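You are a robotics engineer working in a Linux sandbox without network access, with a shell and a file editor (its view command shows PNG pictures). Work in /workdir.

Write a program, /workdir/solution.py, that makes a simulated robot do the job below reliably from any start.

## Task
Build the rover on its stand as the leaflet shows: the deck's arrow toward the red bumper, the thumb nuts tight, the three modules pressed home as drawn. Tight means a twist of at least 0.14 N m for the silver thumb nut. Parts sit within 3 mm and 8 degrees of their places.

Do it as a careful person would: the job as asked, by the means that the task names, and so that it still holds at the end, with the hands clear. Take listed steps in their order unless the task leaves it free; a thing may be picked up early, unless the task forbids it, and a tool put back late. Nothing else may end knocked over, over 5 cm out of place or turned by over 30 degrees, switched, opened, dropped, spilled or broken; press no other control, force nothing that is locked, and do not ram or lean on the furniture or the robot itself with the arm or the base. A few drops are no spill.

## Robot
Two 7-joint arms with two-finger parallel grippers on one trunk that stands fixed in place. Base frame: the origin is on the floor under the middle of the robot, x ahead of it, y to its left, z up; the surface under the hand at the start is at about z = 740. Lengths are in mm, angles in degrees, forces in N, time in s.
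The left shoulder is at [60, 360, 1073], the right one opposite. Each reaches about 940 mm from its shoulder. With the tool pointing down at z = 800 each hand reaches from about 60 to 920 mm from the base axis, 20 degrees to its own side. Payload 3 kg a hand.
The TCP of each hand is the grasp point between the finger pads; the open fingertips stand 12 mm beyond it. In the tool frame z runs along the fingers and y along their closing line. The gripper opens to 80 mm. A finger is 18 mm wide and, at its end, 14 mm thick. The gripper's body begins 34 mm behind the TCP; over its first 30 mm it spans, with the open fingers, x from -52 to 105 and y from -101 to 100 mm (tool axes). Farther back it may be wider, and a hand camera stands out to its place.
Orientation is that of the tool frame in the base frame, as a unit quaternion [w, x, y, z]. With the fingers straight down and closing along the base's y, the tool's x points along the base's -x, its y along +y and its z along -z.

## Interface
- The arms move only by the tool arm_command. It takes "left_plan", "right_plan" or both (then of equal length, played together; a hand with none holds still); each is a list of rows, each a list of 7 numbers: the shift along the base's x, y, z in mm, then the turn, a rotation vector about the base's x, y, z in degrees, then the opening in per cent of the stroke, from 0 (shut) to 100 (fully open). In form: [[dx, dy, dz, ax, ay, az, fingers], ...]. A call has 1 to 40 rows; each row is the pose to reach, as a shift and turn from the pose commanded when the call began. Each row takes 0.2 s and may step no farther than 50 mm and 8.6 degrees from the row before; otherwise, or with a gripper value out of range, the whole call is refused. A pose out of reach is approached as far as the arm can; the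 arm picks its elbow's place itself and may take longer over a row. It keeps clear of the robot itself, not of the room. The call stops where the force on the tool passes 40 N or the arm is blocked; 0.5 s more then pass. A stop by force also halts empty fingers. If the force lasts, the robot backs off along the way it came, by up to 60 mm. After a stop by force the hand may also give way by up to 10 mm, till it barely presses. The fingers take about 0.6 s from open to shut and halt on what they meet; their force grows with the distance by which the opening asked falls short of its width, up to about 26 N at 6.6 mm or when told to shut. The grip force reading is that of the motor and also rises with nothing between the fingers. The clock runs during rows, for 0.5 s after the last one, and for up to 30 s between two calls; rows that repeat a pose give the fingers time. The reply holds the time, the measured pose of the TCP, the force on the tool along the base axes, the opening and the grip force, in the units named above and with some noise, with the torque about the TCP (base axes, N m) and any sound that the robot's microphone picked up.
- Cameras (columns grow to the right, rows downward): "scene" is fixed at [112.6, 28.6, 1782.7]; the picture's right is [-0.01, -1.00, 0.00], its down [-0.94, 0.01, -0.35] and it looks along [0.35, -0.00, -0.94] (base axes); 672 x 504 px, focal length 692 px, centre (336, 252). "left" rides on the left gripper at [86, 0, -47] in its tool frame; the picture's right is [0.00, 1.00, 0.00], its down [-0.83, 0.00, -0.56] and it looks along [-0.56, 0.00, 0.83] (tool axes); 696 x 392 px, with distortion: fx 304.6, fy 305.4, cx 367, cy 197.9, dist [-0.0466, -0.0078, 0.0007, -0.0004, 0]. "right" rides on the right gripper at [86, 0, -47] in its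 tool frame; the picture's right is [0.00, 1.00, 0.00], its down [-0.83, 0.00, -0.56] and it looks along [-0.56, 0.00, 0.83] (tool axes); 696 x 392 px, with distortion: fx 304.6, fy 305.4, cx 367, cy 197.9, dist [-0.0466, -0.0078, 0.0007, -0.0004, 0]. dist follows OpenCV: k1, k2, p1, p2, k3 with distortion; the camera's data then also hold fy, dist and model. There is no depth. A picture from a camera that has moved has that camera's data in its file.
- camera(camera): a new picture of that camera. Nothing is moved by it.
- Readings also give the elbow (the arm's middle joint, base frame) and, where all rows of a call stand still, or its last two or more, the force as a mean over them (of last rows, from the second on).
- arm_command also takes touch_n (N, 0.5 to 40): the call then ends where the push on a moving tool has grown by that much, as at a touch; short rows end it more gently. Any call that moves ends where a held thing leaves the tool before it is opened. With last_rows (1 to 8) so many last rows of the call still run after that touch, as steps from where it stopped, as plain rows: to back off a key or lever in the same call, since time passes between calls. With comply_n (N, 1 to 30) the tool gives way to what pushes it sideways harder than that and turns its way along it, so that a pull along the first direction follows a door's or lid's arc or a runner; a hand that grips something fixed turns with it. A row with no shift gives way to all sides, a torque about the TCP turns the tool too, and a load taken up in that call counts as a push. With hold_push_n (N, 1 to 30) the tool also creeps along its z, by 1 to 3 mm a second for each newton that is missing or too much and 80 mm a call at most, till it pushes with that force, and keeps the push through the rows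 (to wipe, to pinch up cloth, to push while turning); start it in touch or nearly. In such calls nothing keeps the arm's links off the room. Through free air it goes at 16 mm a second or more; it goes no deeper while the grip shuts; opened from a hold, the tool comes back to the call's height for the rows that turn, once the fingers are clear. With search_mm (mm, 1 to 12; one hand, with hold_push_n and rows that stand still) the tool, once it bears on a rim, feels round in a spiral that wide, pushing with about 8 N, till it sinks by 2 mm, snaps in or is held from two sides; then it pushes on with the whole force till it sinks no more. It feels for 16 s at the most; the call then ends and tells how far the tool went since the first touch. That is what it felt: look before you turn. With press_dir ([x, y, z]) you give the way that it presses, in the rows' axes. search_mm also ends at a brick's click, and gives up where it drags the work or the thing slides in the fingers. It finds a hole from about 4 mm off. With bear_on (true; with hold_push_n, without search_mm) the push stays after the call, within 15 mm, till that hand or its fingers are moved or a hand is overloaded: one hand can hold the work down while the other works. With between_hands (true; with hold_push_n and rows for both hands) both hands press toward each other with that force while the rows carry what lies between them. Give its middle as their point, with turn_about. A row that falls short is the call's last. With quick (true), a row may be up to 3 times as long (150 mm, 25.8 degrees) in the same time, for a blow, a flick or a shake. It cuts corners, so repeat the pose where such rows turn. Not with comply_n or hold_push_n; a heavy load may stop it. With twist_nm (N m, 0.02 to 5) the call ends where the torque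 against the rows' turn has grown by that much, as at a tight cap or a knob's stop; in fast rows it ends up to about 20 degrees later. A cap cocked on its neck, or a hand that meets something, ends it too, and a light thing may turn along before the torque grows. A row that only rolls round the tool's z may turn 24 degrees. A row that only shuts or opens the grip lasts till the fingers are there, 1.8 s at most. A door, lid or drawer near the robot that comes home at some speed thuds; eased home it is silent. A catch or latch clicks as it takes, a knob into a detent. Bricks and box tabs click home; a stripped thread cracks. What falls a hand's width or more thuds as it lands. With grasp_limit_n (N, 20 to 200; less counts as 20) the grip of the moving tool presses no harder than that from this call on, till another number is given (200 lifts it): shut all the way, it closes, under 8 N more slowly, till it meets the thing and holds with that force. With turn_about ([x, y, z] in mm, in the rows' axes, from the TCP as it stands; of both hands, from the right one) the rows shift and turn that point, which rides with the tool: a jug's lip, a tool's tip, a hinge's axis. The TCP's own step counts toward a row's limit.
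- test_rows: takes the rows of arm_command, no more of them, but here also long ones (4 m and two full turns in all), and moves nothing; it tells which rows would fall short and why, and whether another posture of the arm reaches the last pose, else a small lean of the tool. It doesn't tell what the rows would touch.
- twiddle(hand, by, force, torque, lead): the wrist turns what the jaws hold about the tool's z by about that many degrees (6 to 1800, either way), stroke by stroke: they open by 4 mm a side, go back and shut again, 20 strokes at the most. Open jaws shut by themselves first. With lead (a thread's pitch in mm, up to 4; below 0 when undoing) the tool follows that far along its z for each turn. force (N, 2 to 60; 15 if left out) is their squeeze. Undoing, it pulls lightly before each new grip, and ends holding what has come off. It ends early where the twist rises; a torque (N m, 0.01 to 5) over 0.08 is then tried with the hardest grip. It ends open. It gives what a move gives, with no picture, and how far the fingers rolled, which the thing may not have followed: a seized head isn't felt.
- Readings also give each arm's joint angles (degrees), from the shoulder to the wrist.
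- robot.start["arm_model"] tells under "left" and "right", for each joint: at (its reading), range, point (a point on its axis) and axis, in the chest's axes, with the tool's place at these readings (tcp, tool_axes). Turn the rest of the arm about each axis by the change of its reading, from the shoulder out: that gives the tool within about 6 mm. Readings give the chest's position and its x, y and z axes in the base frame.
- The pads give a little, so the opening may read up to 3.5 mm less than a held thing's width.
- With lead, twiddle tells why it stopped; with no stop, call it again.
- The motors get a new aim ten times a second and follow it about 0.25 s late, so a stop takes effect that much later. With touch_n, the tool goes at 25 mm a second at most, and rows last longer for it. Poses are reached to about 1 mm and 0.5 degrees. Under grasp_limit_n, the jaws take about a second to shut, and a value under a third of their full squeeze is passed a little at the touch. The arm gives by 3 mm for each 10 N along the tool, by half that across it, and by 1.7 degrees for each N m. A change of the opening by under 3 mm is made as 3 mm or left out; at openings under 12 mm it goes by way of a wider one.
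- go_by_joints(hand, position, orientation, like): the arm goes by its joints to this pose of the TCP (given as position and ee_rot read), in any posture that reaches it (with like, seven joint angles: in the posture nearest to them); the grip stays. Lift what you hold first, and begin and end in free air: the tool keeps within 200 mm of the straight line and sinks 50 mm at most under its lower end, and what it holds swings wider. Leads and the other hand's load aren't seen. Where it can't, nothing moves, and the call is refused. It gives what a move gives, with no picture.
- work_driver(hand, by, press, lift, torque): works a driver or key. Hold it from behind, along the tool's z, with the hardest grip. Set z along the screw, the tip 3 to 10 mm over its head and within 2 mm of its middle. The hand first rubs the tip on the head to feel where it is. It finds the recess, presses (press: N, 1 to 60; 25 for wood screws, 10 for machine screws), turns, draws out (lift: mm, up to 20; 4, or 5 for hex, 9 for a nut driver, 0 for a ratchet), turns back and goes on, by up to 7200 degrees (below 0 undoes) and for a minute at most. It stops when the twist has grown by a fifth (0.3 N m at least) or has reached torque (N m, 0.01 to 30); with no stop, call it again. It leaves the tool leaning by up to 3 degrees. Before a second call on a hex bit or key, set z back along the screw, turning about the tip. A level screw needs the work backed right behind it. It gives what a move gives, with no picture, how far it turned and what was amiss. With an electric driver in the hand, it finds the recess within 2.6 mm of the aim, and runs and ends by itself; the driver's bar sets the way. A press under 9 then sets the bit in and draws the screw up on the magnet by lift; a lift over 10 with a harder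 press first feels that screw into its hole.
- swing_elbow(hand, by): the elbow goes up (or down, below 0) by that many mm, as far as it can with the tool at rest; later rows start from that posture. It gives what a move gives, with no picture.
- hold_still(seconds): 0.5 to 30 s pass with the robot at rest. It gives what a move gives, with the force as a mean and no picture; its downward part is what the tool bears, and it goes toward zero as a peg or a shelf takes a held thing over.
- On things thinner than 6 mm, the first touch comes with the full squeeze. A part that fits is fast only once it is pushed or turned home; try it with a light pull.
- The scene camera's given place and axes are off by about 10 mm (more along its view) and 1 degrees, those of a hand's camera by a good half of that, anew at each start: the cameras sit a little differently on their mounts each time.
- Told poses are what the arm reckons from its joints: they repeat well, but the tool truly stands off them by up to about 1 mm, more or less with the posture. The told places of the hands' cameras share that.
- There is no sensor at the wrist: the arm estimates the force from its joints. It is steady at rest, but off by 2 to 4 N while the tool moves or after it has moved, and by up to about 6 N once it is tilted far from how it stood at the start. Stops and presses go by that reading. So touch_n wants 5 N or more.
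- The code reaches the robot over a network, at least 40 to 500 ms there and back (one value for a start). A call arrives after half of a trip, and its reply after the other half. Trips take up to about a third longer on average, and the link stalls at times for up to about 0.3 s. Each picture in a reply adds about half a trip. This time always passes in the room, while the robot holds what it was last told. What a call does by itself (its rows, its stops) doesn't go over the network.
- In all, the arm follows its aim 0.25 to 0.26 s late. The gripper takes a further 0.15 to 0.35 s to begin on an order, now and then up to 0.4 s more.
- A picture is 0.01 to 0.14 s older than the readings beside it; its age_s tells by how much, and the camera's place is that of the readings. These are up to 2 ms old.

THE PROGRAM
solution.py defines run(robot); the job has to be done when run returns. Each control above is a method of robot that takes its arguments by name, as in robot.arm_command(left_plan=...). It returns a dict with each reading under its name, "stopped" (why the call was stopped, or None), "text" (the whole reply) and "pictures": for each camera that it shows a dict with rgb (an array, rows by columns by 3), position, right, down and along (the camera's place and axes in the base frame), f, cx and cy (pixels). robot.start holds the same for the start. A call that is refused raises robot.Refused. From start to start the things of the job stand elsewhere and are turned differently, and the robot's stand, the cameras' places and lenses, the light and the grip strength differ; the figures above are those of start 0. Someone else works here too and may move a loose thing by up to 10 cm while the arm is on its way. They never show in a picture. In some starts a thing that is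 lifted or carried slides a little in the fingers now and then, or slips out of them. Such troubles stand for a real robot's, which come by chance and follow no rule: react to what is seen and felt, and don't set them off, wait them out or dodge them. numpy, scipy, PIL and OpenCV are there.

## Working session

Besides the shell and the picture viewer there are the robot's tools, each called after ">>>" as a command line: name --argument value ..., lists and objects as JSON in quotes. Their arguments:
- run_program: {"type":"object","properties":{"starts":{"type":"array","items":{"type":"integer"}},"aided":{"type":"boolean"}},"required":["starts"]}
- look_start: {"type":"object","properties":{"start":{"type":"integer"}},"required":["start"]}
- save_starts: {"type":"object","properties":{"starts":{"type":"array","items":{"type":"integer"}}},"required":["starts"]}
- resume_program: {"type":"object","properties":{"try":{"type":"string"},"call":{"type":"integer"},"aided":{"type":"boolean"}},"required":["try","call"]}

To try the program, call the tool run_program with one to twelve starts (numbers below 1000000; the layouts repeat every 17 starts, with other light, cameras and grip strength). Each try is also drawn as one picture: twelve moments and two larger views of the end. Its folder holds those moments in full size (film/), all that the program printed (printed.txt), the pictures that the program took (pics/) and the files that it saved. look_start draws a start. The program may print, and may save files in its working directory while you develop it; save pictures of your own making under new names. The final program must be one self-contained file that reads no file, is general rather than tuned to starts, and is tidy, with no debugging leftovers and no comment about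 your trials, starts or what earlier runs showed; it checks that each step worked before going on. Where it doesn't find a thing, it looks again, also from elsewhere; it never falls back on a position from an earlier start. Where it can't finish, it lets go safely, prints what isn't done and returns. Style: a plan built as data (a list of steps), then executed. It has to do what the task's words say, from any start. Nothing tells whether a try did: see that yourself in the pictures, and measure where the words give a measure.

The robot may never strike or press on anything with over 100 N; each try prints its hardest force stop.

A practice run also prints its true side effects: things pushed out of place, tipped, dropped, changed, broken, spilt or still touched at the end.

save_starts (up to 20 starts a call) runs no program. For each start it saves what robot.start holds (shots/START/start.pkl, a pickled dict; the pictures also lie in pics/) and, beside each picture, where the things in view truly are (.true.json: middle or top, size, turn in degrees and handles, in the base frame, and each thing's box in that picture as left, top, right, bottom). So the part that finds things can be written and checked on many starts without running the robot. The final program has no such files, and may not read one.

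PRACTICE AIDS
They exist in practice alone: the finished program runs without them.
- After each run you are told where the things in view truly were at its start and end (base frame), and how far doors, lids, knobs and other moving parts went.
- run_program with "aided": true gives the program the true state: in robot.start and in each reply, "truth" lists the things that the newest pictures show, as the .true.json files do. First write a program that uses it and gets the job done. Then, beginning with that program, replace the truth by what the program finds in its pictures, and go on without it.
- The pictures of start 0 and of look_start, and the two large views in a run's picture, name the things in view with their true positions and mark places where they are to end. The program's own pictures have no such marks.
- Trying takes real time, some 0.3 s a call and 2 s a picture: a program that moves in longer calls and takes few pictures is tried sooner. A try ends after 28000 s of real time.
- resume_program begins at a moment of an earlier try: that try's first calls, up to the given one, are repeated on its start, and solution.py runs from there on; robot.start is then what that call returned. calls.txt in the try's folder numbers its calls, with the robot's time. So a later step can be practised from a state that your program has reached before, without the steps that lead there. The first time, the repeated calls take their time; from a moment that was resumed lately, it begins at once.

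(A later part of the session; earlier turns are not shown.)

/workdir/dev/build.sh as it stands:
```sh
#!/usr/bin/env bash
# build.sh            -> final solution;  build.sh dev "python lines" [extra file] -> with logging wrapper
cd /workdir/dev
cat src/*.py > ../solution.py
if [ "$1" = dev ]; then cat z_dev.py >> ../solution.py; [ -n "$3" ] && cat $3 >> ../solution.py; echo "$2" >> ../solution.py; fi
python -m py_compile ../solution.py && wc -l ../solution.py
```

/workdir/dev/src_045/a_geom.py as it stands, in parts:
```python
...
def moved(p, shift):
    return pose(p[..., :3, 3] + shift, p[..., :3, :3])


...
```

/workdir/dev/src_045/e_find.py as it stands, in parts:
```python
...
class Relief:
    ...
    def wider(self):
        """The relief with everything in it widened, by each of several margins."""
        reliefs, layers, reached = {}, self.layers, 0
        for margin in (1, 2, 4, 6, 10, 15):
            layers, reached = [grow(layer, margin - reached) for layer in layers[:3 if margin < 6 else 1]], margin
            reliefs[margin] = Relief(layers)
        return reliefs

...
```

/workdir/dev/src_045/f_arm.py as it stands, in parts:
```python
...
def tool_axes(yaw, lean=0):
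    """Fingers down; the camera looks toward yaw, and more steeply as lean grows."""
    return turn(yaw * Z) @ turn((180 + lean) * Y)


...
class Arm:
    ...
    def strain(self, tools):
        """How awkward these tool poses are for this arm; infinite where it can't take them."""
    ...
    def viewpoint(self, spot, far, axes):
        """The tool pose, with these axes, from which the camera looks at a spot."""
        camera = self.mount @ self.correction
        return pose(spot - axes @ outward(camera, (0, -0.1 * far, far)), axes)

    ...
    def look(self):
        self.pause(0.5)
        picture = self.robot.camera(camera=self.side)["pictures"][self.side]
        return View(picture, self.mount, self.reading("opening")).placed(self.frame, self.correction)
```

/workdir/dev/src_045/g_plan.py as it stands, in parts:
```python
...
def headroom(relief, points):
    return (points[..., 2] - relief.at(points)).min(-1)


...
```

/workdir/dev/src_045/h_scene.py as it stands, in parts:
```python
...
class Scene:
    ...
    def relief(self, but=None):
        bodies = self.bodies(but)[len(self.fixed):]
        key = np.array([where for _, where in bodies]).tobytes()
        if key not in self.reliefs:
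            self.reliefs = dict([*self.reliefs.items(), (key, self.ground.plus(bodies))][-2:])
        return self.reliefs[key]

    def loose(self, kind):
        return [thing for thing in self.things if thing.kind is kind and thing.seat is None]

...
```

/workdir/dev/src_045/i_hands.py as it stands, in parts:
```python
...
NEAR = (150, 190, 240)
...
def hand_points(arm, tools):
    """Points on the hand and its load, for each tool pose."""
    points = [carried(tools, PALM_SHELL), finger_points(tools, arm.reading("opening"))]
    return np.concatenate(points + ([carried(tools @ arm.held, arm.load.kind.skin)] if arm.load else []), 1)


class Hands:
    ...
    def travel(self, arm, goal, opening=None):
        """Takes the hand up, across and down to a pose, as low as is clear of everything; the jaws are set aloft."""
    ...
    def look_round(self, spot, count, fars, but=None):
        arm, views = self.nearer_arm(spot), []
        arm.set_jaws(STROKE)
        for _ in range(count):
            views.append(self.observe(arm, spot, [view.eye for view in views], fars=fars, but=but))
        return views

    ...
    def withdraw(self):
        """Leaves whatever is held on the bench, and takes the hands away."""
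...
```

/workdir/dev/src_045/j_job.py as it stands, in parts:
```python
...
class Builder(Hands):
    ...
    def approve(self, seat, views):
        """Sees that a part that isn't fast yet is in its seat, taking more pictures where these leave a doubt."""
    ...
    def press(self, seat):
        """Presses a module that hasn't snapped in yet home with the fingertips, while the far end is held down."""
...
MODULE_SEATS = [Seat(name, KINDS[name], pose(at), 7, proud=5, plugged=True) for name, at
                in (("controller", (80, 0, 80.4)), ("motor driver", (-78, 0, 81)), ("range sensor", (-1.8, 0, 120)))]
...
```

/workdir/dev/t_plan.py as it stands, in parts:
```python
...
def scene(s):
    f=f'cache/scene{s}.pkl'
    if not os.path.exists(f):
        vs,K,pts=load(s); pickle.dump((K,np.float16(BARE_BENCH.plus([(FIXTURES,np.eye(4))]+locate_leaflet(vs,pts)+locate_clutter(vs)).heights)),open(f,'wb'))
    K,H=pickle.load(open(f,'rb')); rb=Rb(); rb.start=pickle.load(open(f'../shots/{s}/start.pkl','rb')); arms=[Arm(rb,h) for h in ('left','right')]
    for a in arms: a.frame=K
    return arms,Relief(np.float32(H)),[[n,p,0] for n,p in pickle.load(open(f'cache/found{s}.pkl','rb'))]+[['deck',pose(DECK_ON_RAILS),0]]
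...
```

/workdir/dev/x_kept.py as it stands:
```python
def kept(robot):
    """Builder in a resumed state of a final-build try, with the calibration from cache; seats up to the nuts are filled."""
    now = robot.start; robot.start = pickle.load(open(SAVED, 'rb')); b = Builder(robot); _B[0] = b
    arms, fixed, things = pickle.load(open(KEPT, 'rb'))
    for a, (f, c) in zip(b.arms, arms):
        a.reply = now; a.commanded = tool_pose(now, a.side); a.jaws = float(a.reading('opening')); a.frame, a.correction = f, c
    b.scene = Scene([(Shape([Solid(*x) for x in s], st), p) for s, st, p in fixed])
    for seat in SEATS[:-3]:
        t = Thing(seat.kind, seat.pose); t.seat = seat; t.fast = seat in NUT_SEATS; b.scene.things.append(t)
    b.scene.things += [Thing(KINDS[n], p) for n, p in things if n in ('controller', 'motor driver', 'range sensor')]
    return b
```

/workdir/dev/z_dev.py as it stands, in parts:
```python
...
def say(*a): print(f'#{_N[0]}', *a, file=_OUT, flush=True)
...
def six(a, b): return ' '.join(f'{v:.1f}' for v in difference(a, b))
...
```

```bash
cd /workdir/dev; cat ../runs/047_start1034/log.txt | cut -c1-220
```

```text
#0 TOOL [[  0.    1.   -0.   79.7]
 [  1.   -0.   -0.3   1.6]
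 [ -0.3  -0.   -1.  105.2]
 [  0.    0.    0.    1. ]] held [[ 0.   1.  -0.3 -0. ]
 [ 1.  -0.  -0.   0.3]
 [-0.  -0.3 -1.   6. ]
 [ 0.   0.   0.   1. ]]
#2   look
#2   fit fit_held 0.53 0.0 0.1 -0.1 -0.0 -0.2 0.0
#2   fit fit_held 0.27 0.0 0.7 0.3 -0.0 -0.5 0.0
#2   fit fit_held 0.33 -0.0 0.1 -0.3 0.0 0.1 0.0
#2   fit fit_held 0.26 -0.0 0.4 -0.2 -0.0 0.3 0.1
#2   fit fit_held 0.45 0.0 0.1 0.5 -0.0 -0.3 0.0
#2   fit fit_held 0.23 -0.0 -0.3 0.2 -0.0 0.2 0.0
#2   fit fit_held 0.20 0.0 -0.1 1.0 -0.0 0.1 -0.1
#2   fit fit_held 0.51 1.2 0.1 -0.4 -0.6 1.1 -0.0
#2  held 0.0 0.1 -0.1 -0.0 -0.2 0.0
#2   fit locate_seat 0.57 0.9 -0.3 0.0 -0.0 0.0 -0.0
#2   fit locate_seat 0.65 1.1 -0.1 0.1 -0.0 -0.0 -0.2
#2  seat 1.1 -0.4 0.1 -0.0 -0.0 -0.2
#3   . arm r 3 [460.0, -48.3, 836.4] F [0.5, 0.7, 0.8] M [-0.18, 0.17, 0.23] op 20.2 31.3 q[32, 21, 3, 126, 11, 44, -153] 3.1s
#4   . arm r 1 [459.9, -48.4, 835.1] F [1.4, 0.7, -0.5] M [-0.16, 0.3, 0.22] op 20.2 31.0 q[32, 21, 3, 126, 11, 44, -153] 1.6s
#5   . arm r 1 [459.7, -47.2, 836.7] F [2.0, 0.7, -2.1] M [-0.19, 0.38, 0.18] op 20.2 31.4 q[32, 21, 3, 127, 11, 44, -152] 1.7s
#6   . arm r 1 [459.7, -48.4, 835.4] F [1.0, 1.2, -1.1] M [-0.2, 0.28, 0.23] op 20.2 30.9 q[32, 21, 3, 127, 11, 44, -152] 1.6s
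#7   . arm r 1 [459.7, -47.1, 836.5] F [0.8, 0.8, -1.2] M [-0.16, 0.23, 0.21] op 20.2 30.8 q[32, 21, 3, 127, 11, 44, -152] 1.6s
#7   settle True 5 -0.8 -0.0 0.6 0.2 0.1 -0.0
#8   . arm r 1 [459.8, -48.2, 834.8] F [1.3, 0.5, -1.0] M [-0.14, 0.3, 0.23] op 20.2 30.7 q[32, 21, 3, 127, 11, 44, -152] 1.6s
#9   . arm r 1 [458.9, -48.1, 833.8] F [1.1, 0.6, 0.8] M [-0.12, 0.21, 0.22] op 20.2 30.9 q[32, 21, 3, 127, 11, 43, -152] 1.9s
#10   . arm r 1 [458.9, -47.9, 833.2] F [0.6, 0.4, 2.9] M [-0.15, 0.21, 0.23] op 20.2 30.7 q[32, 21, 3, 127, 11, 43, -152] 1.8s
#11   . arm r 1 [458.8, -48.0, 832.3] F [-0.2, -0.6, 3.3] M [-0.09, 0.16, 0.22] op 20.2 31.4 q[32, 21, 3, 127, 11, 43, -152] 2.0s
#12   . arm r 1 [458.9, -48.1, 832.1] F [-0.7, 1.3, 4.6] M [-0.07, 0.15, 0.22] op 20.2 30.7 q[32, 21, 3, 127, 11, 43, -152] 2.2s
#13   . arm r 1 [458.8, -48.1, 831.8] F [0.5, 1.4, 6.6] M [-0.08, 0.14, 0.23] op 20.2 31.2 q[32, 21, 3, 127, 11, 43, -152] 2.2s
#14   . arm r 1 [459.0, -48.0, 830.6] F [-0.4, 1.5, 8.5] M [-0.13, 0.09, 0.24] op 20.2 31.4 q[32, 21, 3, 127, 11, 43, -152] 2.1s
#15   . arm r 1 [459.1, -48.1, 830.1] F [-1.0, 0.6, 11.0] M [-0.1, 0.11, 0.27] op 20.2 31.2 q[32, 21, 3, 127, 11, 43, -152] 2.3s
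#16   . arm r 1 [459.1, -48.1, 829.9] F [-1.3, 0.3, 12.0] M [-0.09, 0.12, 0.25] op 20.2 30.9 q[32, 21, 3, 127, 11, 43, -152] 2.0s
#17   . arm r 1 [458.9, -48.1, 827.4] F [1.3, 1.5, 9.5] M [-0.11, 0.06, 0.23] op 20.2 30.8 q[32, 22, 3, 127, 11, 42, -152] 1.9s
#17   NOTE ['heard: snap']
#18   . arm r 1 [459.2, -48.1, 826.7] F [1.0, 1.4, 11.2] M [-0.18, 0.14, 0.09] op 20.2 31.1 q[32, 22, 3, 127, 11, 42, -152] 2.3s
#18  push snap True above -0.2 F [ 1.   1.4 11.2]
#18 after (81.3,-0.9,80.2 t0)
#20   look
#21   . arm r 3 [459.3, -48.0, 826.8] F [0.9, 3.7, -0.5] M [-0.09, 0.09, 0.21] op 20.2 30.9 q[32, 22, 3, 127, 10, 43, -152] 2.9s
#23   look
#24   . arm r 2 [459.2, -49.1, 826.7] F [0.9, 0.0, -0.6] M [-0.07, 0.2, 0.24] op 30.2 0.1 q[32, 22, 3, 126, 10, 43, -153] 2.1s
#25   . arm r 6 [472.4, -49.5, 874.7] F [0.0, 0.6, -1.8] M [-0.21, 0.12, 0.18] op 30.2 0.2 q[31, 17, 3, 124, 9, 50, -152] 0.9s
#27   look
#27   fit locate_seat 0.53 1.0 0.1 0.1 -0.0 -0.0 -0.0
#27   fit locate_seat 0.67 1.4 0.4 0.3 0.0 -0.0 -0.4
#27  seat 1.4 -0.2 0.3 0.0 -0.0 -0.4
#27   confirm controller 0.48/0.58 -0.1 -0.5 0.1 0.9 -0.8 -0.4
#27   confirm controller 0.48/0.58 -0.6 1.7 -0.7 1.8 -0.0 -1.0
#27   confirm controller 0.34/0.49 -0.4 0.6 -0.3 1.3 0.4 -0.4
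#29   . go_ r 0 [400.0, -400.2, 1200.0] F [0.6, 0.2, -1.2] M [-0.09, 0.25, 0.16] op 30.2 0.0 q[-7, -39, 0, 135, 0, 83, -6] 1.8s
#29 END sim 1654 real 1618 cpu 3 mem 179
```

```bash
cd /workdir/dev; cat > x_1034.py <<'E'
def _run(robot):
    say('TRUTH', [t for t in robot.start.get('truth', []) if 'controller' in str(t)], robot.start['text'])
    b = kept(robot); seat = MODULE_SEATS[0]
    arm = min(b.arms, key=lambda a: a.tool[2, 3]); b.working = arm
    thing = b.scene.loose(seat.kind)[0]
    thing.pose, thing.seat = moved(seat.pose, 2 * Z), seat
    b.approve(seat, b.look_round(thing.spot, 3, NEAR, thing))
    say('POSE', six(seat.pose, thing.pose))
    say('TRUTH', [t for n, tr in _TR[-1:] for t in tr if 'controller' in str(t) or 'deck' in str(t)])
    for yaw in (0, 45, 135, 180):
        tool = arm.viewpoint(thing.spot, 150, tool_axes(yaw, -25))
        if np.isfinite(arm.strain(tool[None])[0]) and headroom(b.scene.relief().wider[6], hand_points(arm, tool[None]))[0] > 10:
            b.travel(arm, tool); arm.look()
    b.press(seat)
    b.withdraw()
E
cat x_kept.py x_1034.py > /tmp/x.py; bash build.sh dev 'SAVED="/workdir/shots/1034/start.pkl"; KEPT="/workdir/dev/cache/k1034.pkl"' /tmp/x.py
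```

```text
2639 ../solution.py
```

>>> resume_program --try "045_start1034" --call 1112 --aided true

```text
start 1034: the program crashed; ended at 1748 s after 74 calls; force stops 0; side effects: rover controller is still touched; picture: runs/048_start1034/film.png
truly, at the start (base frame, mm): wheel drive middle [402.0, 200.0, 772.0], turned -10.0 degrees; wheel drive middle [287.0, 41.0, 768.0], turned 133.0 degrees; wheel drive middle [531.0, 225.0, 765.0], turned 75.0 degrees; wheel drive middle [421.0, 350.0, 768.0], turned 101.0 degrees; rover battery middle [280.0, 217.0, 757.0], turned -178.0 degrees; deck spacer middle [324.0, -105.0, 760.0], turned -57.0 degrees; deck spacer middle [582.0, -236.0, 752.0], turned -5.0 degrees; deck spacer middle [563.0, -47.0, 752.0], turned -53.0 degrees; deck spacer middle [463.0, -391.0, 752.0], turned -116.0 degrees; rover deck middle [478.0, -223.0, 781.0], turned -90.0 degrees; silver thumb nut middle [292.0, -165.0, 754.0], turned 108.0 degrees; silver thumb nut middle [539.0, 24.0, 754.0], turned 75.0 degrees; silver thumb nut middle [399.0, 8.0, 754.0], turned -174.0 degrees; silver thumb nut middle [278.0, -277.0, 754.0], turned 126.0 degrees; motor driver middle [351.0, -161.0, 757.0], turned 74.0 degrees; rover controller middle [364.0, -253.0, 758.0], turned -90.0 degrees
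truly, at the end (base frame, mm): wheel drive middle [425.0, 116.0, 793.0], turned -90.0 degrees; wheel drive middle [493.0, 116.0, 793.0], turned 90.0 degrees; wheel drive middle [493.0, -52.0, 793.0], turned 90.0 degrees; wheel drive middle [425.0, -52.0, 793.0], turned -90.0 degrees; deck spacer middle [494.0, -8.0, 794.0], turned -131.0 degrees; rover deck middle [458.0, 32.0, 827.0], turned -91.0 degrees; silver thumb nut middle [423.0, 72.0, 815.0], turned -28.0 degrees; silver thumb nut middle [495.0, -8.0, 815.0], turned -67.0 degrees; silver thumb nut middle [495.0, 72.0, 815.0], turned -134.0 degrees; silver thumb nut middle [423.0, -8.0, 815.0], turned 10.0 degrees; motor driver middle [351.0, -161.0, 757.0], turned 74.0 degrees; rover controller middle [400.0, -404.0, 1181.0], turned 178.0 degrees; range sensor middle [365.0, 313.0, 779.0], turned -14.0 degrees; rover chassis middle [459.0, 27.0, 794.0], turned -90.0 degrees; rover work board middle [403.0, 32.0, 758.0], turned -90.0 degrees; leaflet middle [724.0, -2.0, 873.0], turned -95.0 degrees
Traceback (most recent call last):
  File "solution.py", line 2609, in run
    else: _run(robot)
          ~~~~^^^^^^^
  File "solution.py", line 2637, in _run
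    b.press(seat)
    ~~~~~~~^^^^^^
  File "solution.py", line 2446, in press
    self.approve(seat, [self.working.look()])
    ~~~~~~~~~~~~^^^^^^^^^^^^^^^^^^^^^^^^^^^^^
  File "solution.py", line 2318, in approve
    self.refind(thing, views)
    ~~~~~~~~~~~^^^^^^^^^^^^^^
  File "solution.py", line 2549, in g
    r = f(*a, **k)
  File "solution.py", line 1873, in refind
    raise Setback(f"the {kind.name} isn't where it was")
<run_path>.Setback: the controller isn't where it was
```

```bash
cd /workdir/dev; grep -v "  fit " ../runs/048_start1034/log.txt | cut -c1-260 | head -130
```

```text
#0 TRUTH [{'name': 'rover controller', 'centre': [460.0, -48.0, 821.0], 'size': [21.0, 53.0, 12.0], 'yaw': -90.0, 'tilt': 11, 'foot_top_z': [810.0, 832.0]}] taken
#1   . arm r 2 [473.7, -50.0, 875.2] F [0.0, 1.0, -0.7] M [-0.24, 0.14, 0.18] op 79.9 0.0 q[31, 17, 3, 124, 9, 50, -152] 0.9s
#2   . go_ r 0 [446.5, -44.8, 902.2] F [1.7, -0.5, -1.0] M [0.01, 0.29, 0.22] op 79.9 0.0 q[36, 7, 2, 137, 0, 35, -140] 0.7s
#4   look
#5   . go_ r 0 [471.2, -39.7, 902.5] F [0.3, 0.1, -1.3] M [-0.18, 0.23, 0.18] op 79.9 0.0 q[40, 10, -2, 133, 0, 36, -7] 2.6s
#7   look
#8   . go_ r 0 [464.4, -59.9, 902.9] F [0.8, 1.2, -0.3] M [-0.18, 0.27, 0.17] op 79.9 0.1 q[38, 8, -2, 136, 0, 35, 96] 1.7s
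#10   look
#10  seat 0.6 0.0 0.3 0.0 -0.0 -0.1
#10   confirm controller 1.14/0.50 -0.3 1.5 2.7 6.1 1.7 -0.7
#10   confirm controller 1.25/0.67 -0.4 1.2 1.0 10.7 0.0 -0.2
#10   confirm controller 1.19/0.62 -0.2 1.1 -1.1 9.7 -2.2 0.0
#10 POSE 0.6 0.0 3.5 0.0 -0.0 -0.1
#10 TRUTH [{'name': 'rover deck', 'centre': [458.0, 32.0, 827.0], 'size': [200.0, 86.0, 42.0], 'yaw': -90.0, 'tilt': 0, 'foot_top_z': [806.0, 848.0]}, {'name': 'rover controller', 'centre': [460.0, -48.0, 821.0], 'size': [21.0, 53.0, 12.0], 'yaw': -90.0, 'tilt
#11   . go_ r 0 [445.2, -65.7, 902.2] F [0.6, 1.2, -0.3] M [-0.23, 0.12, 0.26] op 79.9 0.0 q[40, 4, 5, 150, 51, 0, -51] 2.8s
#13   look
#14   . go_ r 0 [462.3, -70.2, 901.9] F [-0.1, 0.7, -0.6] M [-0.19, 0.07, 0.18] op 79.9 0.0 q[29, 5, 5, 142, 50, 26, -101] 1.3s
#16   look
#17   . go_ r 0 [399.8, -401.0, 1200.8] F [-0.1, 1.1, -1.1] M [-0.18, 0.19, 0.14] op 79.9 0.0 q[-6, -39, 0, 135, 0, 83, -6] 1.5s
#18   . go_ l 0 [458.2, 109.8, 871.3] F [-0.1, -0.2, 0.5] M [0.1, -0.06, 0.12] op 27.6 0.0 q[24, 7, 7, 145, 57, 24, -111] 1.6s
#19   . arm l 2 [458.1, 109.9, 871.4] F [0.0, -0.2, 0.5] M [0.1, -0.05, 0.1] op 0.0 24.6 q[24, 7, 7, 145, 57, 24, -111] 0.7s
#20   . arm l 7 [458.1, 109.9, 837.0] F [-0.4, -0.2, -0.1] M [-0.04, -0.1, -0.05] op 0.0 24.5 q[27, 13, 4, 143, 65, 22, -119] 1.0s
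#20   settle True 1 0.0 -0.0 0.1 -0.2 -0.2 0.1
#21   . arm l 3 [458.4, 109.9, 833.1] F [-0.9, -0.3, -0.8] M [0.04, -0.11, 0.15] op 0.0 24.0 q[27, 13, 4, 143, 66, 21, -120] 0.6s
#22   . go_ r 0 [458.9, -47.5, 876.3] F [0.4, 0.6, 0.5] M [-0.17, 0.05, 0.17] op 79.9 0.0 q[36, 11, 1, 136, 0, 31, -51] 1.2s
#23   . arm r 2 [458.7, -47.6, 876.4] F [0.6, 0.9, 0.7] M [-0.19, 0.09, 0.18] op 0.0 24.8 q[36, 11, 1, 136, 0, 31, -51] 0.8s
#24   . arm r 7 [458.8, -47.5, 845.6] F [1.5, 1.3, 1.0] M [-0.21, 0.19, 0.19] op 0.0 24.2 q[36, 16, 1, 136, -1, 27, -51] 1.0s
#24   settle True 1 -0.3 0.2 0.2 0.2 -0.0 -0.2
#25   . arm r 1 [458.7, -47.6, 844.1] F [0.1, 1.4, 0.0] M [-0.21, 0.08, 0.23] op 0.0 24.3 q[36, 16, 1, 136, -1, 27, -51] 0.4s
#26   . arm r 1 [457.8, -48.4, 842.9] F [-0.5, 1.7, -0.4] M [-0.26, 0.01, 0.17] op 0.0 23.9 q[36, 16, 1, 136, -1, 27, -51] 0.4s
#27   . arm r 1 [458.3, -48.0, 841.5] F [0.1, 0.2, 0.9] M [-0.14, 0.05, 0.15] op 0.0 24.3 q[36, 16, 1, 136, -1, 27, -51] 0.4s
#28   . arm r 1 [458.1, -48.1, 840.8] F [0.0, 1.1, 1.1] M [-0.23, 0.12, 0.17] op 0.0 23.8 q[36, 16, 1, 136, -1, 26, -51] 1.1s
#29   . arm r 1 [457.9, -49.2, 840.3] F [-0.1, 0.6, 4.9] M [-0.13, 0.06, 0.16] op 0.0 23.9 q[36, 16, 1, 136, -1, 26, -51] 2.0s
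#30   . arm r 1 [457.9, -49.2, 839.9] F [-1.3, -0.6, 5.6] M [-0.18, 0.07, 0.15] op 0.0 24.4 q[36, 16, 1, 136, -1, 26, -51] 1.9s
#31   . arm r 1 [457.7, -49.3, 839.7] F [0.2, -0.8, 7.6] M [-0.19, 0.0, 0.15] op 0.0 23.8 q[36, 16, 1, 136, -1, 26, -50] 2.1s
#32   . arm r 1 [457.7, -49.4, 839.5] F [-0.3, -1.3, 9.6] M [-0.21, 0.0, 0.13] op 0.0 23.9 q[36, 16, 1, 136, -1, 26, -50] 2.0s
#33   . arm r 1 [457.6, -49.4, 838.8] F [-1.9, -3.2, 13.2] M [-0.21, -0.03, 0.11] op 0.0 24.3 q[36, 16, 1, 136, -1, 26, -50] 2.0s
#34   . arm r 1 [457.1, -48.7, 838.0] F [-1.3, -1.3, 13.4] M [-0.14, 0.11, 0.21] op 0.0 24.5 q[36, 16, 1, 136, -1, 26, -50] 2.2s
#35   . arm r 1 [457.1, -49.1, 837.5] F [-1.7, -1.8, 15.6] M [-0.17, 0.11, 0.2] op 0.0 24.0 q[36, 16, 1, 136, -1, 25, -50] 3.2s
#36   . arm r 1 [457.0, -49.2, 837.5] F [-1.9, -1.3, 16.6] M [-0.19, 0.09, 0.21] op 0.0 25.0 q[36, 16, 1, 136, -1, 25, -50] 7.0s
#37   . arm r 1 [457.3, -49.5, 837.3] F [-2.8, -2.6, 21.1] M [-0.19, 0.09, 0.2] op 0.0 24.4 q[36, 16, 1, 136, -1, 25, -50] 6.2s
#38   . arm r 1 [457.3, -49.5, 837.2] F [-1.6, -2.7, 23.0] M [-0.21, 0.07, 0.2] op 0.0 24.3 q[36, 16, 1, 136, -1, 25, -50] 5.8s
#39   . arm r 1 [457.3, -49.5, 837.2] F [-2.3, -3.3, 25.2] M [-0.23, 0.07, 0.21] op 0.0 24.6 q[36, 16, 1, 136, -1, 25, -50] 5.3s
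#40   . arm r 1 [457.3, -49.6, 837.1] F [-3.0, -3.9, 27.6] M [-0.27, 0.05, 0.21] op 0.0 23.7 q[36, 17, 1, 136, -1, 25, -50] 4.2s
#41   . arm r 1 [457.4, -49.6, 836.9] F [-3.7, -4.5, 30.0] M [-0.26, 0.05, 0.22] op 0.0 23.9 q[36, 17, 1, 136, -1, 25, -50] 4.0s
#42   . arm r 1 [457.4, -49.7, 836.8] F [-2.9, -5.2, 33.8] M [-0.29, 0.03, 0.21] op 0.0 23.9 q[36, 17, 1, 137, -2, 25, -50] 4.0s
#42  push snap False above 4.4 F [-2.9 -5.2 33.8]
#43   . arm r 7 [457.8, -49.1, 838.5] F [0.3, 4.2, 5.4] M [-0.21, 0.17, 0.26] op 0.0 24.5 q[35, 16, 2, 136, -1, 26, -51] 11.5s
#44   . arm r 6 [457.0, -50.6, 886.9] F [1.0, -0.2, -1.3] M [-0.11, 0.17, 0.12] op 0.0 24.5 q[35, 9, 2, 136, 0, 33, -51] 4.2s
#46   . go_ r 0 [399.4, -400.0, 1199.7] F [1.7, 0.7, 0.4] M [-0.21, 0.37, 0.2] op 0.0 24.1 q[-6, -39, 0, 136, 0, 83, -6] 2.0s
#47   . arm l 6 [458.1, 131.1, 878.5] F [0.4, -0.6, -2.4] M [-0.12, -0.07, -0.06] op 0.0 24.3 q[26, 4, 1, 147, 56, 26, -112] 1.6s
#48   . arm l 2 [457.9, 131.3, 878.4] F [0.5, -0.8, -2.3] M [-0.09, -0.08, -0.05] op 79.9 0.0 q[26, 4, 1, 147, 56, 26, -112] 1.2s
#49   . go_ l 0 [445.7, -40.7, 901.1] F [0.7, -2.2, -0.1] M [0.25, 0.22, -0.05] op 79.9 0.1 q[43, 15, 2, 125, -1, 39, -162] 1.8s
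#51   look
#52   . go_ l 0 [460.5, -64.1, 901.3] F [-0.3, -1.0, 0.2] M [0.18, 0.1, 0.07] op 79.9 0.0 q[47, 19, 0, 119, 0, 41, -43] 3.0s
#54   look
#55   . go_ l 0 [473.9, -39.3, 900.8] F [0.1, -2.8, -0.8] M [0.36, 0.03, -0.03] op 79.9 0.0 q[43, 18, 0, 121, 0, 40, 74] 2.7s
#57   look
#57  seat 0.2 -1.0 -0.1 0.0 0.0 -0.6
#57   confirm controller -0.09/0.12 -0.4 -0.3 2.0 -1.3 0.8 0.1
#57   confirm controller -0.10/0.18 -0.2 -0.6 0.0 -0.1 -1.4 -0.2
#57   confirm controller -0.17/0.16 -0.1 -0.7 -1.5 -0.2 2.9 -0.2
#59   look
#59  seat 0.3 -1.0 0.1 0.0 0.0 -0.6
#59   confirm controller -0.07/0.13 -0.9 0.2 -0.3 -2.4 0.1 0.4
#59   confirm controller -0.08/0.14 -0.3 -0.3 -0.1 0.2 0.2 -0.1
#59   confirm controller -0.13/0.14 0.2 -0.7 -0.2 0.4 0.4 -0.2
#60   . arm l 2 [473.7, -39.5, 900.9] F [-0.1, -2.2, -0.4] M [0.25, 0.04, -0.08] op 79.9 0.0 q[43, 18, 0, 121, 0, 40, 74] 1.0s
#62   look
#63   . go_ l 0 [460.4, -64.1, 900.7] F [0.6, -2.4, 0.8] M [0.23, 0.09, -0.11] op 79.9 0.0 q[44, 19, 2, 119, 0, 41, -42] 2.8s
#65   look
#66   . go_ l 0 [446.0, -39.8, 900.9] F [0.7, -0.8, -1.0] M [0.24, 0.1, -0.04] op 79.9 0.0 q[42, 15, 3, 126, -1, 38, -162] 2.8s
#68   look
#68  seat 0.1 -0.8 -0.3 0.0 0.0 -0.6
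#68   confirm controller -0.03/0.13 -0.6 -0.5 0.4 -6.5 -1.3 1.5
#68   confirm controller -0.13/0.17 -0.1 -0.8 0.2 -0.4 -2.2 -0.4
#68   confirm controller -0.16/0.17 -0.1 -0.9 -1.5 -0.2 1.4 -0.4
#68   confirm controller -0.14/0.18 -0.5 -1.7 -0.4 -0.3 1.4 -0.9
#69   . arm l 4 [462.6, -50.3, 936.7] F [-1.0, -1.3, -1.1] M [0.2, 0.1, -0.12] op 79.9 0.1 q[41, 14, 4, 121, -1, 44, -163] 1.6s
#71   look
#72   . go_ l 0 [477.6, -17.7, 930.6] F [1.1, -0.2, 0.3] M [-0.08, -0.01, -0.01] op 79.9 0.0 q[39, 12, 0, 125, 24, 42, -98] 1.7s
#74   look
#74   confirm controller -0.23/0.19 -0.4 0.1 0.3 0.0 4.5 -0.9
#74   identify [80.6  1.2 80.6] None
#74   confirm controller -0.20/0.12 -0.0 0.2 0.1 0.0 0.0 0.2
#74   confirm controller -0.04/0.29 -0.1 -1.8 -0.1 -0.1 -0.3 0.1
#74   confirm controller -0.16/0.10 0.2 0.1 -0.2 0.1 0.0 0.2
#74   confirm controller -0.21/0.15 0.3 -0.4 0.1 0.1 0.0 0.1
#74   confirm controller -0.34/0.38 0.1 0.1 0.2 -0.0 -0.3 0.0
#74 CRASH Traceback (most recent call last):
  File "solution.py", line 2609, in run
    else: _run(robot)
          ~~~~^^^^^^^
  File "solution.py", line 2637, in _run
    b.press(seat)
    ~~~~~~~^^^^^^
  File "solution.py", line 2446, in press
    self.approve(seat, [self.working.look()])
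    ~~~~~~~~~~~~^^^^^^^^^^^^^^^^^^^^^^^^^^^^^
  File "solution.py", line 2318, in approve
    self.refind(thing, views)
    ~~~~~~~~~~~^^^^^^^^^^^^^^
  File "solution.py", line 2549, in g
    r = f(*a, **k)
  File "solution.py", line 1873, in refind
    raise Setback(f"the {kind.name} isn't where it was")
<run_path>.Setback: the controller isn't where it was
```

```bash
cd /workdir/runs; grep -c "push snap True" */log.txt | awk -F: '{s+=$2} END {print s}'; grep "push snap False" */log.txt | cut -c1-120; sed -n '/^def fit_held/,/^def /p' ../dev/src/e_find.py; sed -n '/^def confirm/,/^def identify/p' ../dev/src/e_find.py
```

```text
182
016_start2/log.txt:#1086  push snap False above 5.9 F [ 1.3 -1.  20. ]
016_start2/log.txt:#1105  push snap False above 5.8 F [-1.1  3.9 23. ]
016_start2/log.txt:#1121  push snap False above 7.0 F [ 0.6 -2.  23.1]
017_start2/log.txt:#964  push snap False above -3.3 F [ 0.  -1.1 13.9]
017_start2/log.txt:#1052  push snap False above -3.0 F [ 1.9 -1.8 12.3]
017_start2/log.txt:#1150  push snap False above -2.3 F [-0.8  0.9 21.1]
017_start2/log.txt:#1167  push snap False above -3.1 F [ 0.6  0.4 17.5]
018_start35/log.txt:#936  push snap False above -3.4 F [  2.5 -13.6  30.6]
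018_start40/log.txt:#1311  push snap False above 6.5 F [-0.1  0.4 19.1]
018_start40/log.txt:#1324  push snap False above 6.5 F [-0.7  0.  21.5]
018_start40/log.txt:#1340  push snap False above 7.8 F [-4.8 -3.3 22.6]
018_start40/log.txt:#1358  push snap False above 6.1 F [-5.4 -1.9 23.8]
018_start40/log.txt:#1374  push snap False above 8.0 F [-3.   1.2 27.2]
018_start40/log.txt:#1392  push snap False above 6.3 F [-2.7  0.5 26.2]
018_start40/log.txt:#1410  push snap False above 8.0 F [-3.9  0.7 26.8]
018_start42/log.txt:#979  push snap False above 2.5 F [ -0.5 -13.3  34.5]
018_start54/log.txt:#1116  push snap False above 7.1 F [ 1.4 -2.3 20.6]
018_start54/log.txt:#1131  push snap False above 6.8 F [ 0.1 -2.5 22.4]
018_start54/log.txt:#1153  push snap False above 5.1 F [ 0.2 -1.  31.2]
024_start107/log.txt:#1189  push snap False above -4.6 F [ 0.2  1.3 21. ]
024_start107/log.txt:#1254  push snap False above -13.5 F [-0.6 -2.6  9.9]
024_start109/log.txt:#1142  push snap False above 7.1 F [ 1.1 -0.3 19.3]
024_start109/log.txt:#1161  push snap False above 7.2 F [ 0.6  0.6 21.6]
024_start112/log.txt:#1230  push snap False above 7.3 F [-3.  -2.6 21.2]
024_start112/log.txt:#1254  push snap False above 1.6 F [-1.8 -6.4 32.7]
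025_start107/log.txt:#1245  push snap False above 4.8 F [-2.8  0.7 32.6]
026_start205/log.txt:#1016  push snap False above -3.4 F [ 1.4 -4.8 22. ]
026_start214/log.txt:#1046  push snap False above 7.6 F [-1.  -3.5 19.6]
026_start214/log.txt:#1063  push snap False above 7.6 F [-0.3 -4.  21.3]
026_start215/log.txt:#978  push snap False above 6.0 F [ 1.4  4.3 21.1]
026_start215/log.txt:#992  push snap False above 6.1 F [ 0.2  4.4 23.1]
026_start215/log.txt:#1015  push snap False above 1.2 F [ 4.2  3.  33. ]
026_start218/log.txt:#1011  push snap False above 5.9 F [-1.4 -0.2 19.1]
026_start218/log.txt:#1027  push snap False above 6.1 F [-4.4  0.6 21.4]
026_start219/log.txt:#1001  push snap False above 6.9 F [ 3.4  0.5 20.5]
026_start219/log.txt:#1015  push snap False above 6.5 F [ 1.5  1.  24.5]
027_start241/log.txt:#2360  push snap False above 9.9 F [-2.2 -1.7 20.4]
027_start241/log.txt:#2376  push snap False above 9.9 F [-2.   0.  22.6]
027_start241/log.txt:#2390  push snap False above 10.1 F [-2.7 -0.7 21.9]
027_start241/log.txt:#2405  push snap False above 10.0 F [-4.  -0.6 23.2]
027_start241/log.txt:#2421  push snap False above 9.9 F [-5.  -1.2 24.1]
027_start241/log.txt:#2438  push snap False above 10.0 F [-2.9 -5.8 25.4]
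027_start241/log.txt:#2455  push snap False above 9.8 F [-5.  -0.9 25.8]
027_start241/log.txt:#2472  push snap False above 9.8 F [-6.6 -1.5 26.4]
027_start241/log.txt:#2490  push snap False above 9.8 F [-6.3 -4.5 31. ]
027_start241/log.txt:#2544  push snap False above 12.3 F [-6.6 -3.1 20.8]
027_start241/log.txt:#2555  push snap False above 12.2 F [-3.3 -0.2 22.7]
027_start241/log.txt:#2566  push snap False above 11.9 F [-6.8 -0.2 22.1]
027_start241/log.txt:#2578  push snap False above 11.9 F [-6.1 -2.6 23.8]
027_start241/log.txt:#2592  push snap False above 11.7 F [-5.1  1.2 26.6]
027_start241/log.txt:#2605  push snap False above 12.0 F [-2.9 -1.  25.3]
027_start241/log.txt:#2619  push snap False above 11.7 F [-6.8 -0.4 26.6]
027_start241/log.txt:#2634  push snap False above 11.7 F [-5.2 -1.1 26.6]
027_start241/log.txt:#2650  push snap False above 11.9 F [-7.3 -3.5 27.7]
027_start241/log.txt:#2705  push snap False above 11.6 F [-8.1  2.8 20. ]
027_start241/log.txt:#2721  push snap False above 7.6 F [-4.  -1.7 20.7]
027_start241/log.txt:#2741  push snap False above 7.5 F [-4.  -2.8 21.2]
027_start241/log.txt:#2762  push snap False above 7.6 F [-5.1 -1.8 24.7]
027_start241/log.txt:#2783  push snap False above 7.5 F [-6.  -3.2 23.9]
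027_start241/log.txt:#2804  push snap False above 7.4 F [-5.2 -5.  24.5]
027_start241/log.txt:#2821  push snap False above 6.9 F [-5.6 -7.2 26.5]
027_start241/log.txt:#2840  push snap False above 7.4 F [-6.5 -2.2 27. ]
027_start241/log.txt:#2907  push snap False above 6.3 F [-5.  -5.5 20.6]
027_start241/log.txt:#2928  push snap False above 6.4 F [-5.5 -8.6 21.8]
027_start241/log.txt:#2944  push snap False above 6.9 F [-9.  -4.6 22.4]
027_start241/log.txt:#2965  push snap False above 5.8 F [-4.  -7.2 22.7]
027_start241/log.txt:#2986  push snap False above 7.0 F [-7.  -4.4 23.8]
027_start241/log.txt:#3007  push snap False above 5.8 F [-5.7 -8.9 24.3]
027_start241/log.txt:#3028  push snap False above 7.4 F [-5.5 -4.7 25.6]
027_start241/log.txt:#3056  push snap False above 5.4 F [-2.1  0.2  2.9]
027_start253/log.txt:#1849  push snap False above -3.2 F [ 0.8  2.3 14. ]
027_start253/log.txt:#1961  push snap False above 6.4 F [ 0.3 -0.8 19.1]
027_start253/log.txt:#1977  push snap False above 7.6 F [-1.9 -1.3 21.8]
031_start255/log.txt:#1249  push snap False above -0.4 F [ 0.8  6.6 31.3]
031_start256/log.txt:#1589  push snap False above 1.8 F [  4.3 -11.3  33. ]
031_start256/log.txt:#1616  push snap False above 6.2 F [ 1.9 -2.8 32.6]
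031_start265/log.txt:#1427  push snap False above -2.7 F [  6.2 -10.2  31.2]
031_start265/log.txt:#1561  push snap False above 6.9 F [-3.  -1.8 21. ]
031_start265/log.txt:#1579  push snap False above 7.0 F [-4.8 -3.4 21.1]
031_start268/log.txt:#1233  push snap False above 0.3 F [ 1.1 -1.7 -2.2]
031_start269/log.txt:#1500  push snap False above 0.1 F [-2.1  8.1 34.4]
031_start269/log.txt:#1578  push snap False above 5.8 F [ 0.8 -1.4 20.4]
031_start269/log.txt:#1595  push snap False above 5.9 F [-0.6  2.1 24.6]
031_start269/log.txt:#1610  push snap False above 5.7 F [ 5.1 -1.6 22.7]
031_start269/log.txt:#1625  push snap False above 5.7 F [ 4.8 -1.6 22.4]
031_start269/log.txt:#1649  push snap False above -3.8 F [ 2.6 -6.5 27.8]
031_start269/log.txt:#1825  push snap False above -0.5 F [-0.4 -0.1 33.3]
043_start851/log.txt:#963  push snap False above -3.6 F [ -0.8 -12.2  29.2]
043_start865/log.txt:#957  push snap False above -1.9 F [ -2.3 -11.4  32. ]
048_start1034/log.txt:#42  push snap False above 4.4 F [-2.9 -5.2 33.8]
def fit_held(kind, held, view, others):
    """How a part sits in the fingers; as one picture tells little of depth, a shift or tilt needs good evidence."""
    slides = (0, 2, -2, 4, -4, 6, 8)
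    fits = [fit(kind.shape, moved(held, far * Z), [view], others, (0.2, 0.5, 1, 0.4, 0.6, 0.4), (5, 3, 2))
            for far in slides]
    firm, share = fits[np.argmax([share - 0.03 * (abs(at - held)[2, 3] + bool(far))
                                  for far, (at, share) in zip(slides, fits)])]
    free, better = fit(kind.shape, firm, [view], others, (3, 0.5, 3, 3, 10, 0.5), (16, 11, 7, 4, 3, 2))
    deeper = abs(length(free[:3, 3] - view.eye) - length(firm[:3, 3] - view.eye))
    doubt = 0.07 + 0.045 * min(deeper, 4) + kind.round * min(0.03 + 0.015 * apart(firm, free)[1], 0.15)
    return free if better > share + doubt else firm


def merit(finding):
def confirm(kind, where, views, others, doubt=(3, 6)):
    """The finding that comes of fitting a part where it is thought to be; None where no picture shows the place."""
    spot, radius = outward(where, kind.shape.middle), kind.shape.radius
    chosen = best_views(views, spot, min(radius, 30), others, 4)
    if not chosen:
        return None
    where, share = fit(kind.shape, where, chosen, others, doubt, (5, 2.5, 1.5))
    patches = [aimed_patch(view, spot, radius, others) for view in chosen]
    return label_up(Finding(score_poses(kind, where[None], patches, 0.6)[0], share, kind, where), views, others)


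def borne_out(finding, views, others):
    """Whether most of these pictures show a finding, each by itself; together they may disagree by a millimetre."""
    singles = [confirm(finding.kind, finding.pose, [view], others, (1, 1)) for view in views]
    return sum(map(credible, filter(None, singles))) > len(views) / 2


def fit_held(kind, held, view, others):
    """How a part sits in the fingers; as one picture tells little of depth, a shift or tilt needs good evidence."""
    slides = (0, 2, -2, 4, -4, 6, 8)
    fits = [fit(kind.shape, moved(held, far * Z), [view], others, (0.2, 0.5, 1, 0.4, 0.6, 0.4), (5, 3, 2))
            for far in slides]
    firm, share = fits[np.argmax([share - 0.03 * (abs(at - held)[2, 3] + bool(far))
                                  for far, (at, share) in zip(slides, fits)])]
    free, better = fit(kind.shape, firm, [view], others, (3, 0.5, 3, 3, 10, 0.5), (16, 11, 7, 4, 3, 2))
    deeper = abs(length(free[:3, 3] - view.eye) - length(firm[:3, 3] - view.eye))
    doubt = 0.07 + 0.045 * min(deeper, 4) + kind.round * min(0.03 + 0.015 * apart(firm, free)[1], 0.15)
    return free if better > share + doubt else firm


def merit(finding):
    return finding.share + 0.3 * finding.score


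def plausible(finding):
    """Whether a finding is good enough where just that part is expected."""
    return finding.score > 0.1 and finding.share > 0.5


def credible(finding):
    """Whether a finding is good enough by itself."""
    pale, plain_to_see = finding.kind.shape.paint[0] <= METAL, finding.score > 0.7 and not finding.kind.round
    least = 0.34 - 0.12 * ramp(finding.share, 0.72, 0.82) if pale else 0.62
    return finding.score > least and finding.share > (0.5 if plain_to_see else 0.62)


class Relief:
    """The workplace in cells of a millimetre, and the tool poses that have come to grief in it.

    Its layers hold the top of each cell, and the floor and the negative ceiling of the space under an overhang.
    """

    ORIGIN, SIZE = np.array([-600, -250]), (1300, 620)

    def __init__(self, layers=None, shunned=()):
        self.layers = layers or [np.full(self.SIZE[::-1], -200, np.float32)] * 3
        self.shunned = shunned

    def at(self, points, layer=0):
        return nearest(self.layers[layer], points[..., :2] - self.ORIGIN)

    @cached_property
    def wider(self):
        """The relief with everything in it widened, by each of several margins."""
        reliefs, layers, reached = {}, self.layers, 0
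        for margin in (1, 2, 4, 6, 10, 15):
            layers, reached = [grow(layer, margin - reached) for layer in layers[:3 if margin < 6 else 1]], margin
            reliefs[margin] = Relief(layers)
        return reliefs

    def plus(self, bodies):
        tops, floors, ceilings = (layer.copy() for layer in self.layers)
        for shape, where in bodies:
            corners = outward(where, list(itertools.product(*zip(shape.low, shape.high))))[:, :2] - self.ORIGIN
            (left, near), (right, far) = np.clip([corners.min(0), corners.max(0) + 2], 0, self.SIZE).astype(int)
            rows, cols = (grid.ravel() for grid in np.mgrid[near:far, left:right])
            for k in range(0, len(rows), 20000):
                cells, hits = (rows[k:k + 20000], cols[k:k + 20000]), []
                for eye in np.r_[corners.mean(0) + self.ORIGIN, 0] + np.outer((1e6, -1e6), Z):
                    rays = unit(np.c_[np.transpose(cells[::-1]) + self.ORIGIN, 0 * cells[0]] - eye)
                    hits.append(eye[2] + rays[:, 2] * cast([(shape, where)], eye, rays)[0])
                top, bottom = hits
                aloft = bottom > floors[cells] + 12
                tops[cells] = np.maximum(tops[cells], top)
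                floors[cells] = np.maximum(floors[cells], np.where(aloft & (top > MAT_TOP + 1), -np.inf, top))
                ceilings[cells] = np.maximum(ceilings[cells], np.where(top > floors[cells] + 1, 3 - bottom, -np.inf))
        return Relief([tops, floors, ceilings], self.shunned)


BARE_BENCH = Relief().plus([(BENCH, np.eye(4))])


def plainest(grid, odd):
    """The points of a grid at which the oddness has a peak, the highest first."""
    peaks = (odd == ndimage.maximum_filter(odd, (7, 7, 9))) & (odd > 0.4)
    return list(grid[peaks][np.argsort(-odd[peaks])])


def odd_spots(views, bodies, centre, radius):
    """Places, the plainest first, where the pictures agree on something that the known bodies don't explain."""
    low, high = TABLE.centre - TABLE.half + (30, 3, 0), TABLE.centre + TABLE.half - (40, 230, 0)
    low, high = np.maximum(low, centre - radius), np.minimum(high, centre + radius)
    if (high - low)[:2].min() < 10:
        return []
    grid = np.stack(np.meshgrid(np.arange(low[0], high[0], 4), np.arange(low[1], high[1], 4), (5, 13, 22, 32)), -1)
    ground = BARE_BENCH.plus(bodies).at(grid)
    grid[..., 2] += np.where(ndimage.minimum_filter(ground, (7, 7, 1)) > 20,
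                             np.minimum(ground, 80), BARE_BENCH.at(grid))
    votes, weights = 0, 0.3
    for view in views:
        uv = view.project(grid)
        weight = (view.shows(uv) * (1 - nearest(view.cover(bodies, 5), uv))
                  * np.minimum(250 / length(grid - view.eye), 1.1) ** 4)
        votes, weights = votes + weight * nearest(view.busy, uv / 2), weights + weight
    odd = ndimage.gaussian_filter(votes / weights, (1.2, 1.2, 0))
    return plainest(grid, odd + 0.5 * ndimage.gaussian_filter(odd, (3, 3, 0)))


def foreign_looks(view, points, bodies):
    """For points over known bodies: whether a view shows them, and how much paints and edges there don't belong."""
    uv, image, lines = view.project(points), blur(view.balanced, 0.7), np.zeros(view.rgb.shape[:2], np.uint8)
    for shape, where in bodies:
        edges = outward(where, shape.edges[0][outline(shape, where, view.eye, bodies)[0]])
        cols, rows = np.clip(np.rint(view.project(edges)), 0, view.size - 1).astype(int).T
        lines[rows, cols] = 1
    other_edges = blur(ramp(np.sqrt(slopes(image)[0]), 3, 10) * (1 - grow(lines, 3)), 2)
    depth, behind = cast(bodies, view.eye, unit(points - view.eye))
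    return (view.shows(uv) & (depth > length(points - view.eye)),
            np.isin(behind, (PALE, ORANGE)) * nearest(other_edges, uv) + 1 - nearest(paints(image), uv, behind))


def perched_spots(views, bodies):
    """Like odd_spots, but on top of the chassis, of the deck and of what stands on them."""
    grid = np.stack(np.meshgrid(np.arange(-130.0, 370, 3), np.arange(-66, 70, 3), (6, 13, 24)), -1)
    ground = ndimage.minimum_filter(BARE_BENCH.plus(bodies).at(grid), (3, 3, 1))
    grid[..., 2] += ground
    points, votes, weights, odd = grid[ground > 20], 0, 0.3, np.zeros(ground.shape)
    for view in views:
        shown, foreign = foreign_looks(view, points, bodies)
        weight = shown * np.minimum(250 / length(points - view.eye), 1.1) ** 4
        votes, weights = votes + weight * foreign, weights + weight
    odd[ground > 20] = votes / weights
    return plainest(grid, ndimage.gaussian_filter(odd, (1.3, 1.3, 0)))


def locate_leaflet(views, points):
    """The slanted board behind the mat: its plane from the points seen on it, its ends from their brightness."""
    points = points[(points[:, 1] > 130) & (points[:, 2] > 8) & (abs(points[:, 0]) < 450)]
    most, board = 12, None
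    for yaw, slope in itertools.product(np.arange(-20, 20.1, 0.25), range(35, 76, 5)):
        axes = turn(yaw * Z) @ turn(slope * X)
        local = points @ axes
        level = np.median(local[:, 2]) if len(points) else 0
        flat = ramp(abs(local[:, 2] - level), 2.5, 0.5)
        if flat.sum() > most:
            middle = np.percentile(local[flat > 0, 0], (2, 98)).mean(), 160 - level / np.tan(np.radians(slope)), level
            most, board = flat.sum(), pose(axes @ middle, axes)
    if board is None:
        return []
    strip = outward(board, np.dstack(np.meshgrid(np.arange(-300, 300), np.arange(-150, -70, 2), 0)))
    total, count = 0, 1e-3
    for view in views:
        uv = view.project(strip)
        total, count = total + view.shows(uv) * sample(view.balanced, uv).mean(2), count + view.shows(uv)
    rise = np.gradient(ndimage.gaussian_filter1d((total / count).mean(0), 1.5))
    return [(LEAFLET,
             board @ pose((np.argmax(rise[:-LEAFLET_WIDTH] - rise[LEAFLET_WIDTH:]) + LEAFLET_WIDTH / 2 - 300) * X))]


def locate_clutter(views):
    """Large coloured things that lie on the table beside the mat."""
    cell = 10
    low, high = TABLE.centre - TABLE.half, TABLE.centre + TABLE.half
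    grid = np.dstack(np.meshgrid(np.arange(low[0], high[0], cell), np.arange(low[1], 400, cell), 15.0))
    votes, count = 0, 0.1
    for view in views:
        uv = view.project(grid)
        colours = sample(view.balanced, uv)
        votes, count = votes + view.shows(uv) * (colours.min(2) < 0.55 * colours.max(2)), count + view.shows(uv)
    labels, _ = ndimage.label((votes / count > 0.6) & (BARE_BENCH.at(grid) < 1))
    large = (labels > 0) & (np.bincount(labels.ravel())[labels] > 120)
    strips = [grid[run][:, 0] for run in ndimage.find_objects(ndimage.label(large, [(0, 1, 0)] * 3)[0])]
    solids = [box(MIXED, (2 * cell, cell * (len(strip) + 1), 50), strip.mean(0)) for strip in strips]
    return [(Shape(solids, step=20), np.eye(4))] if solids else []
```

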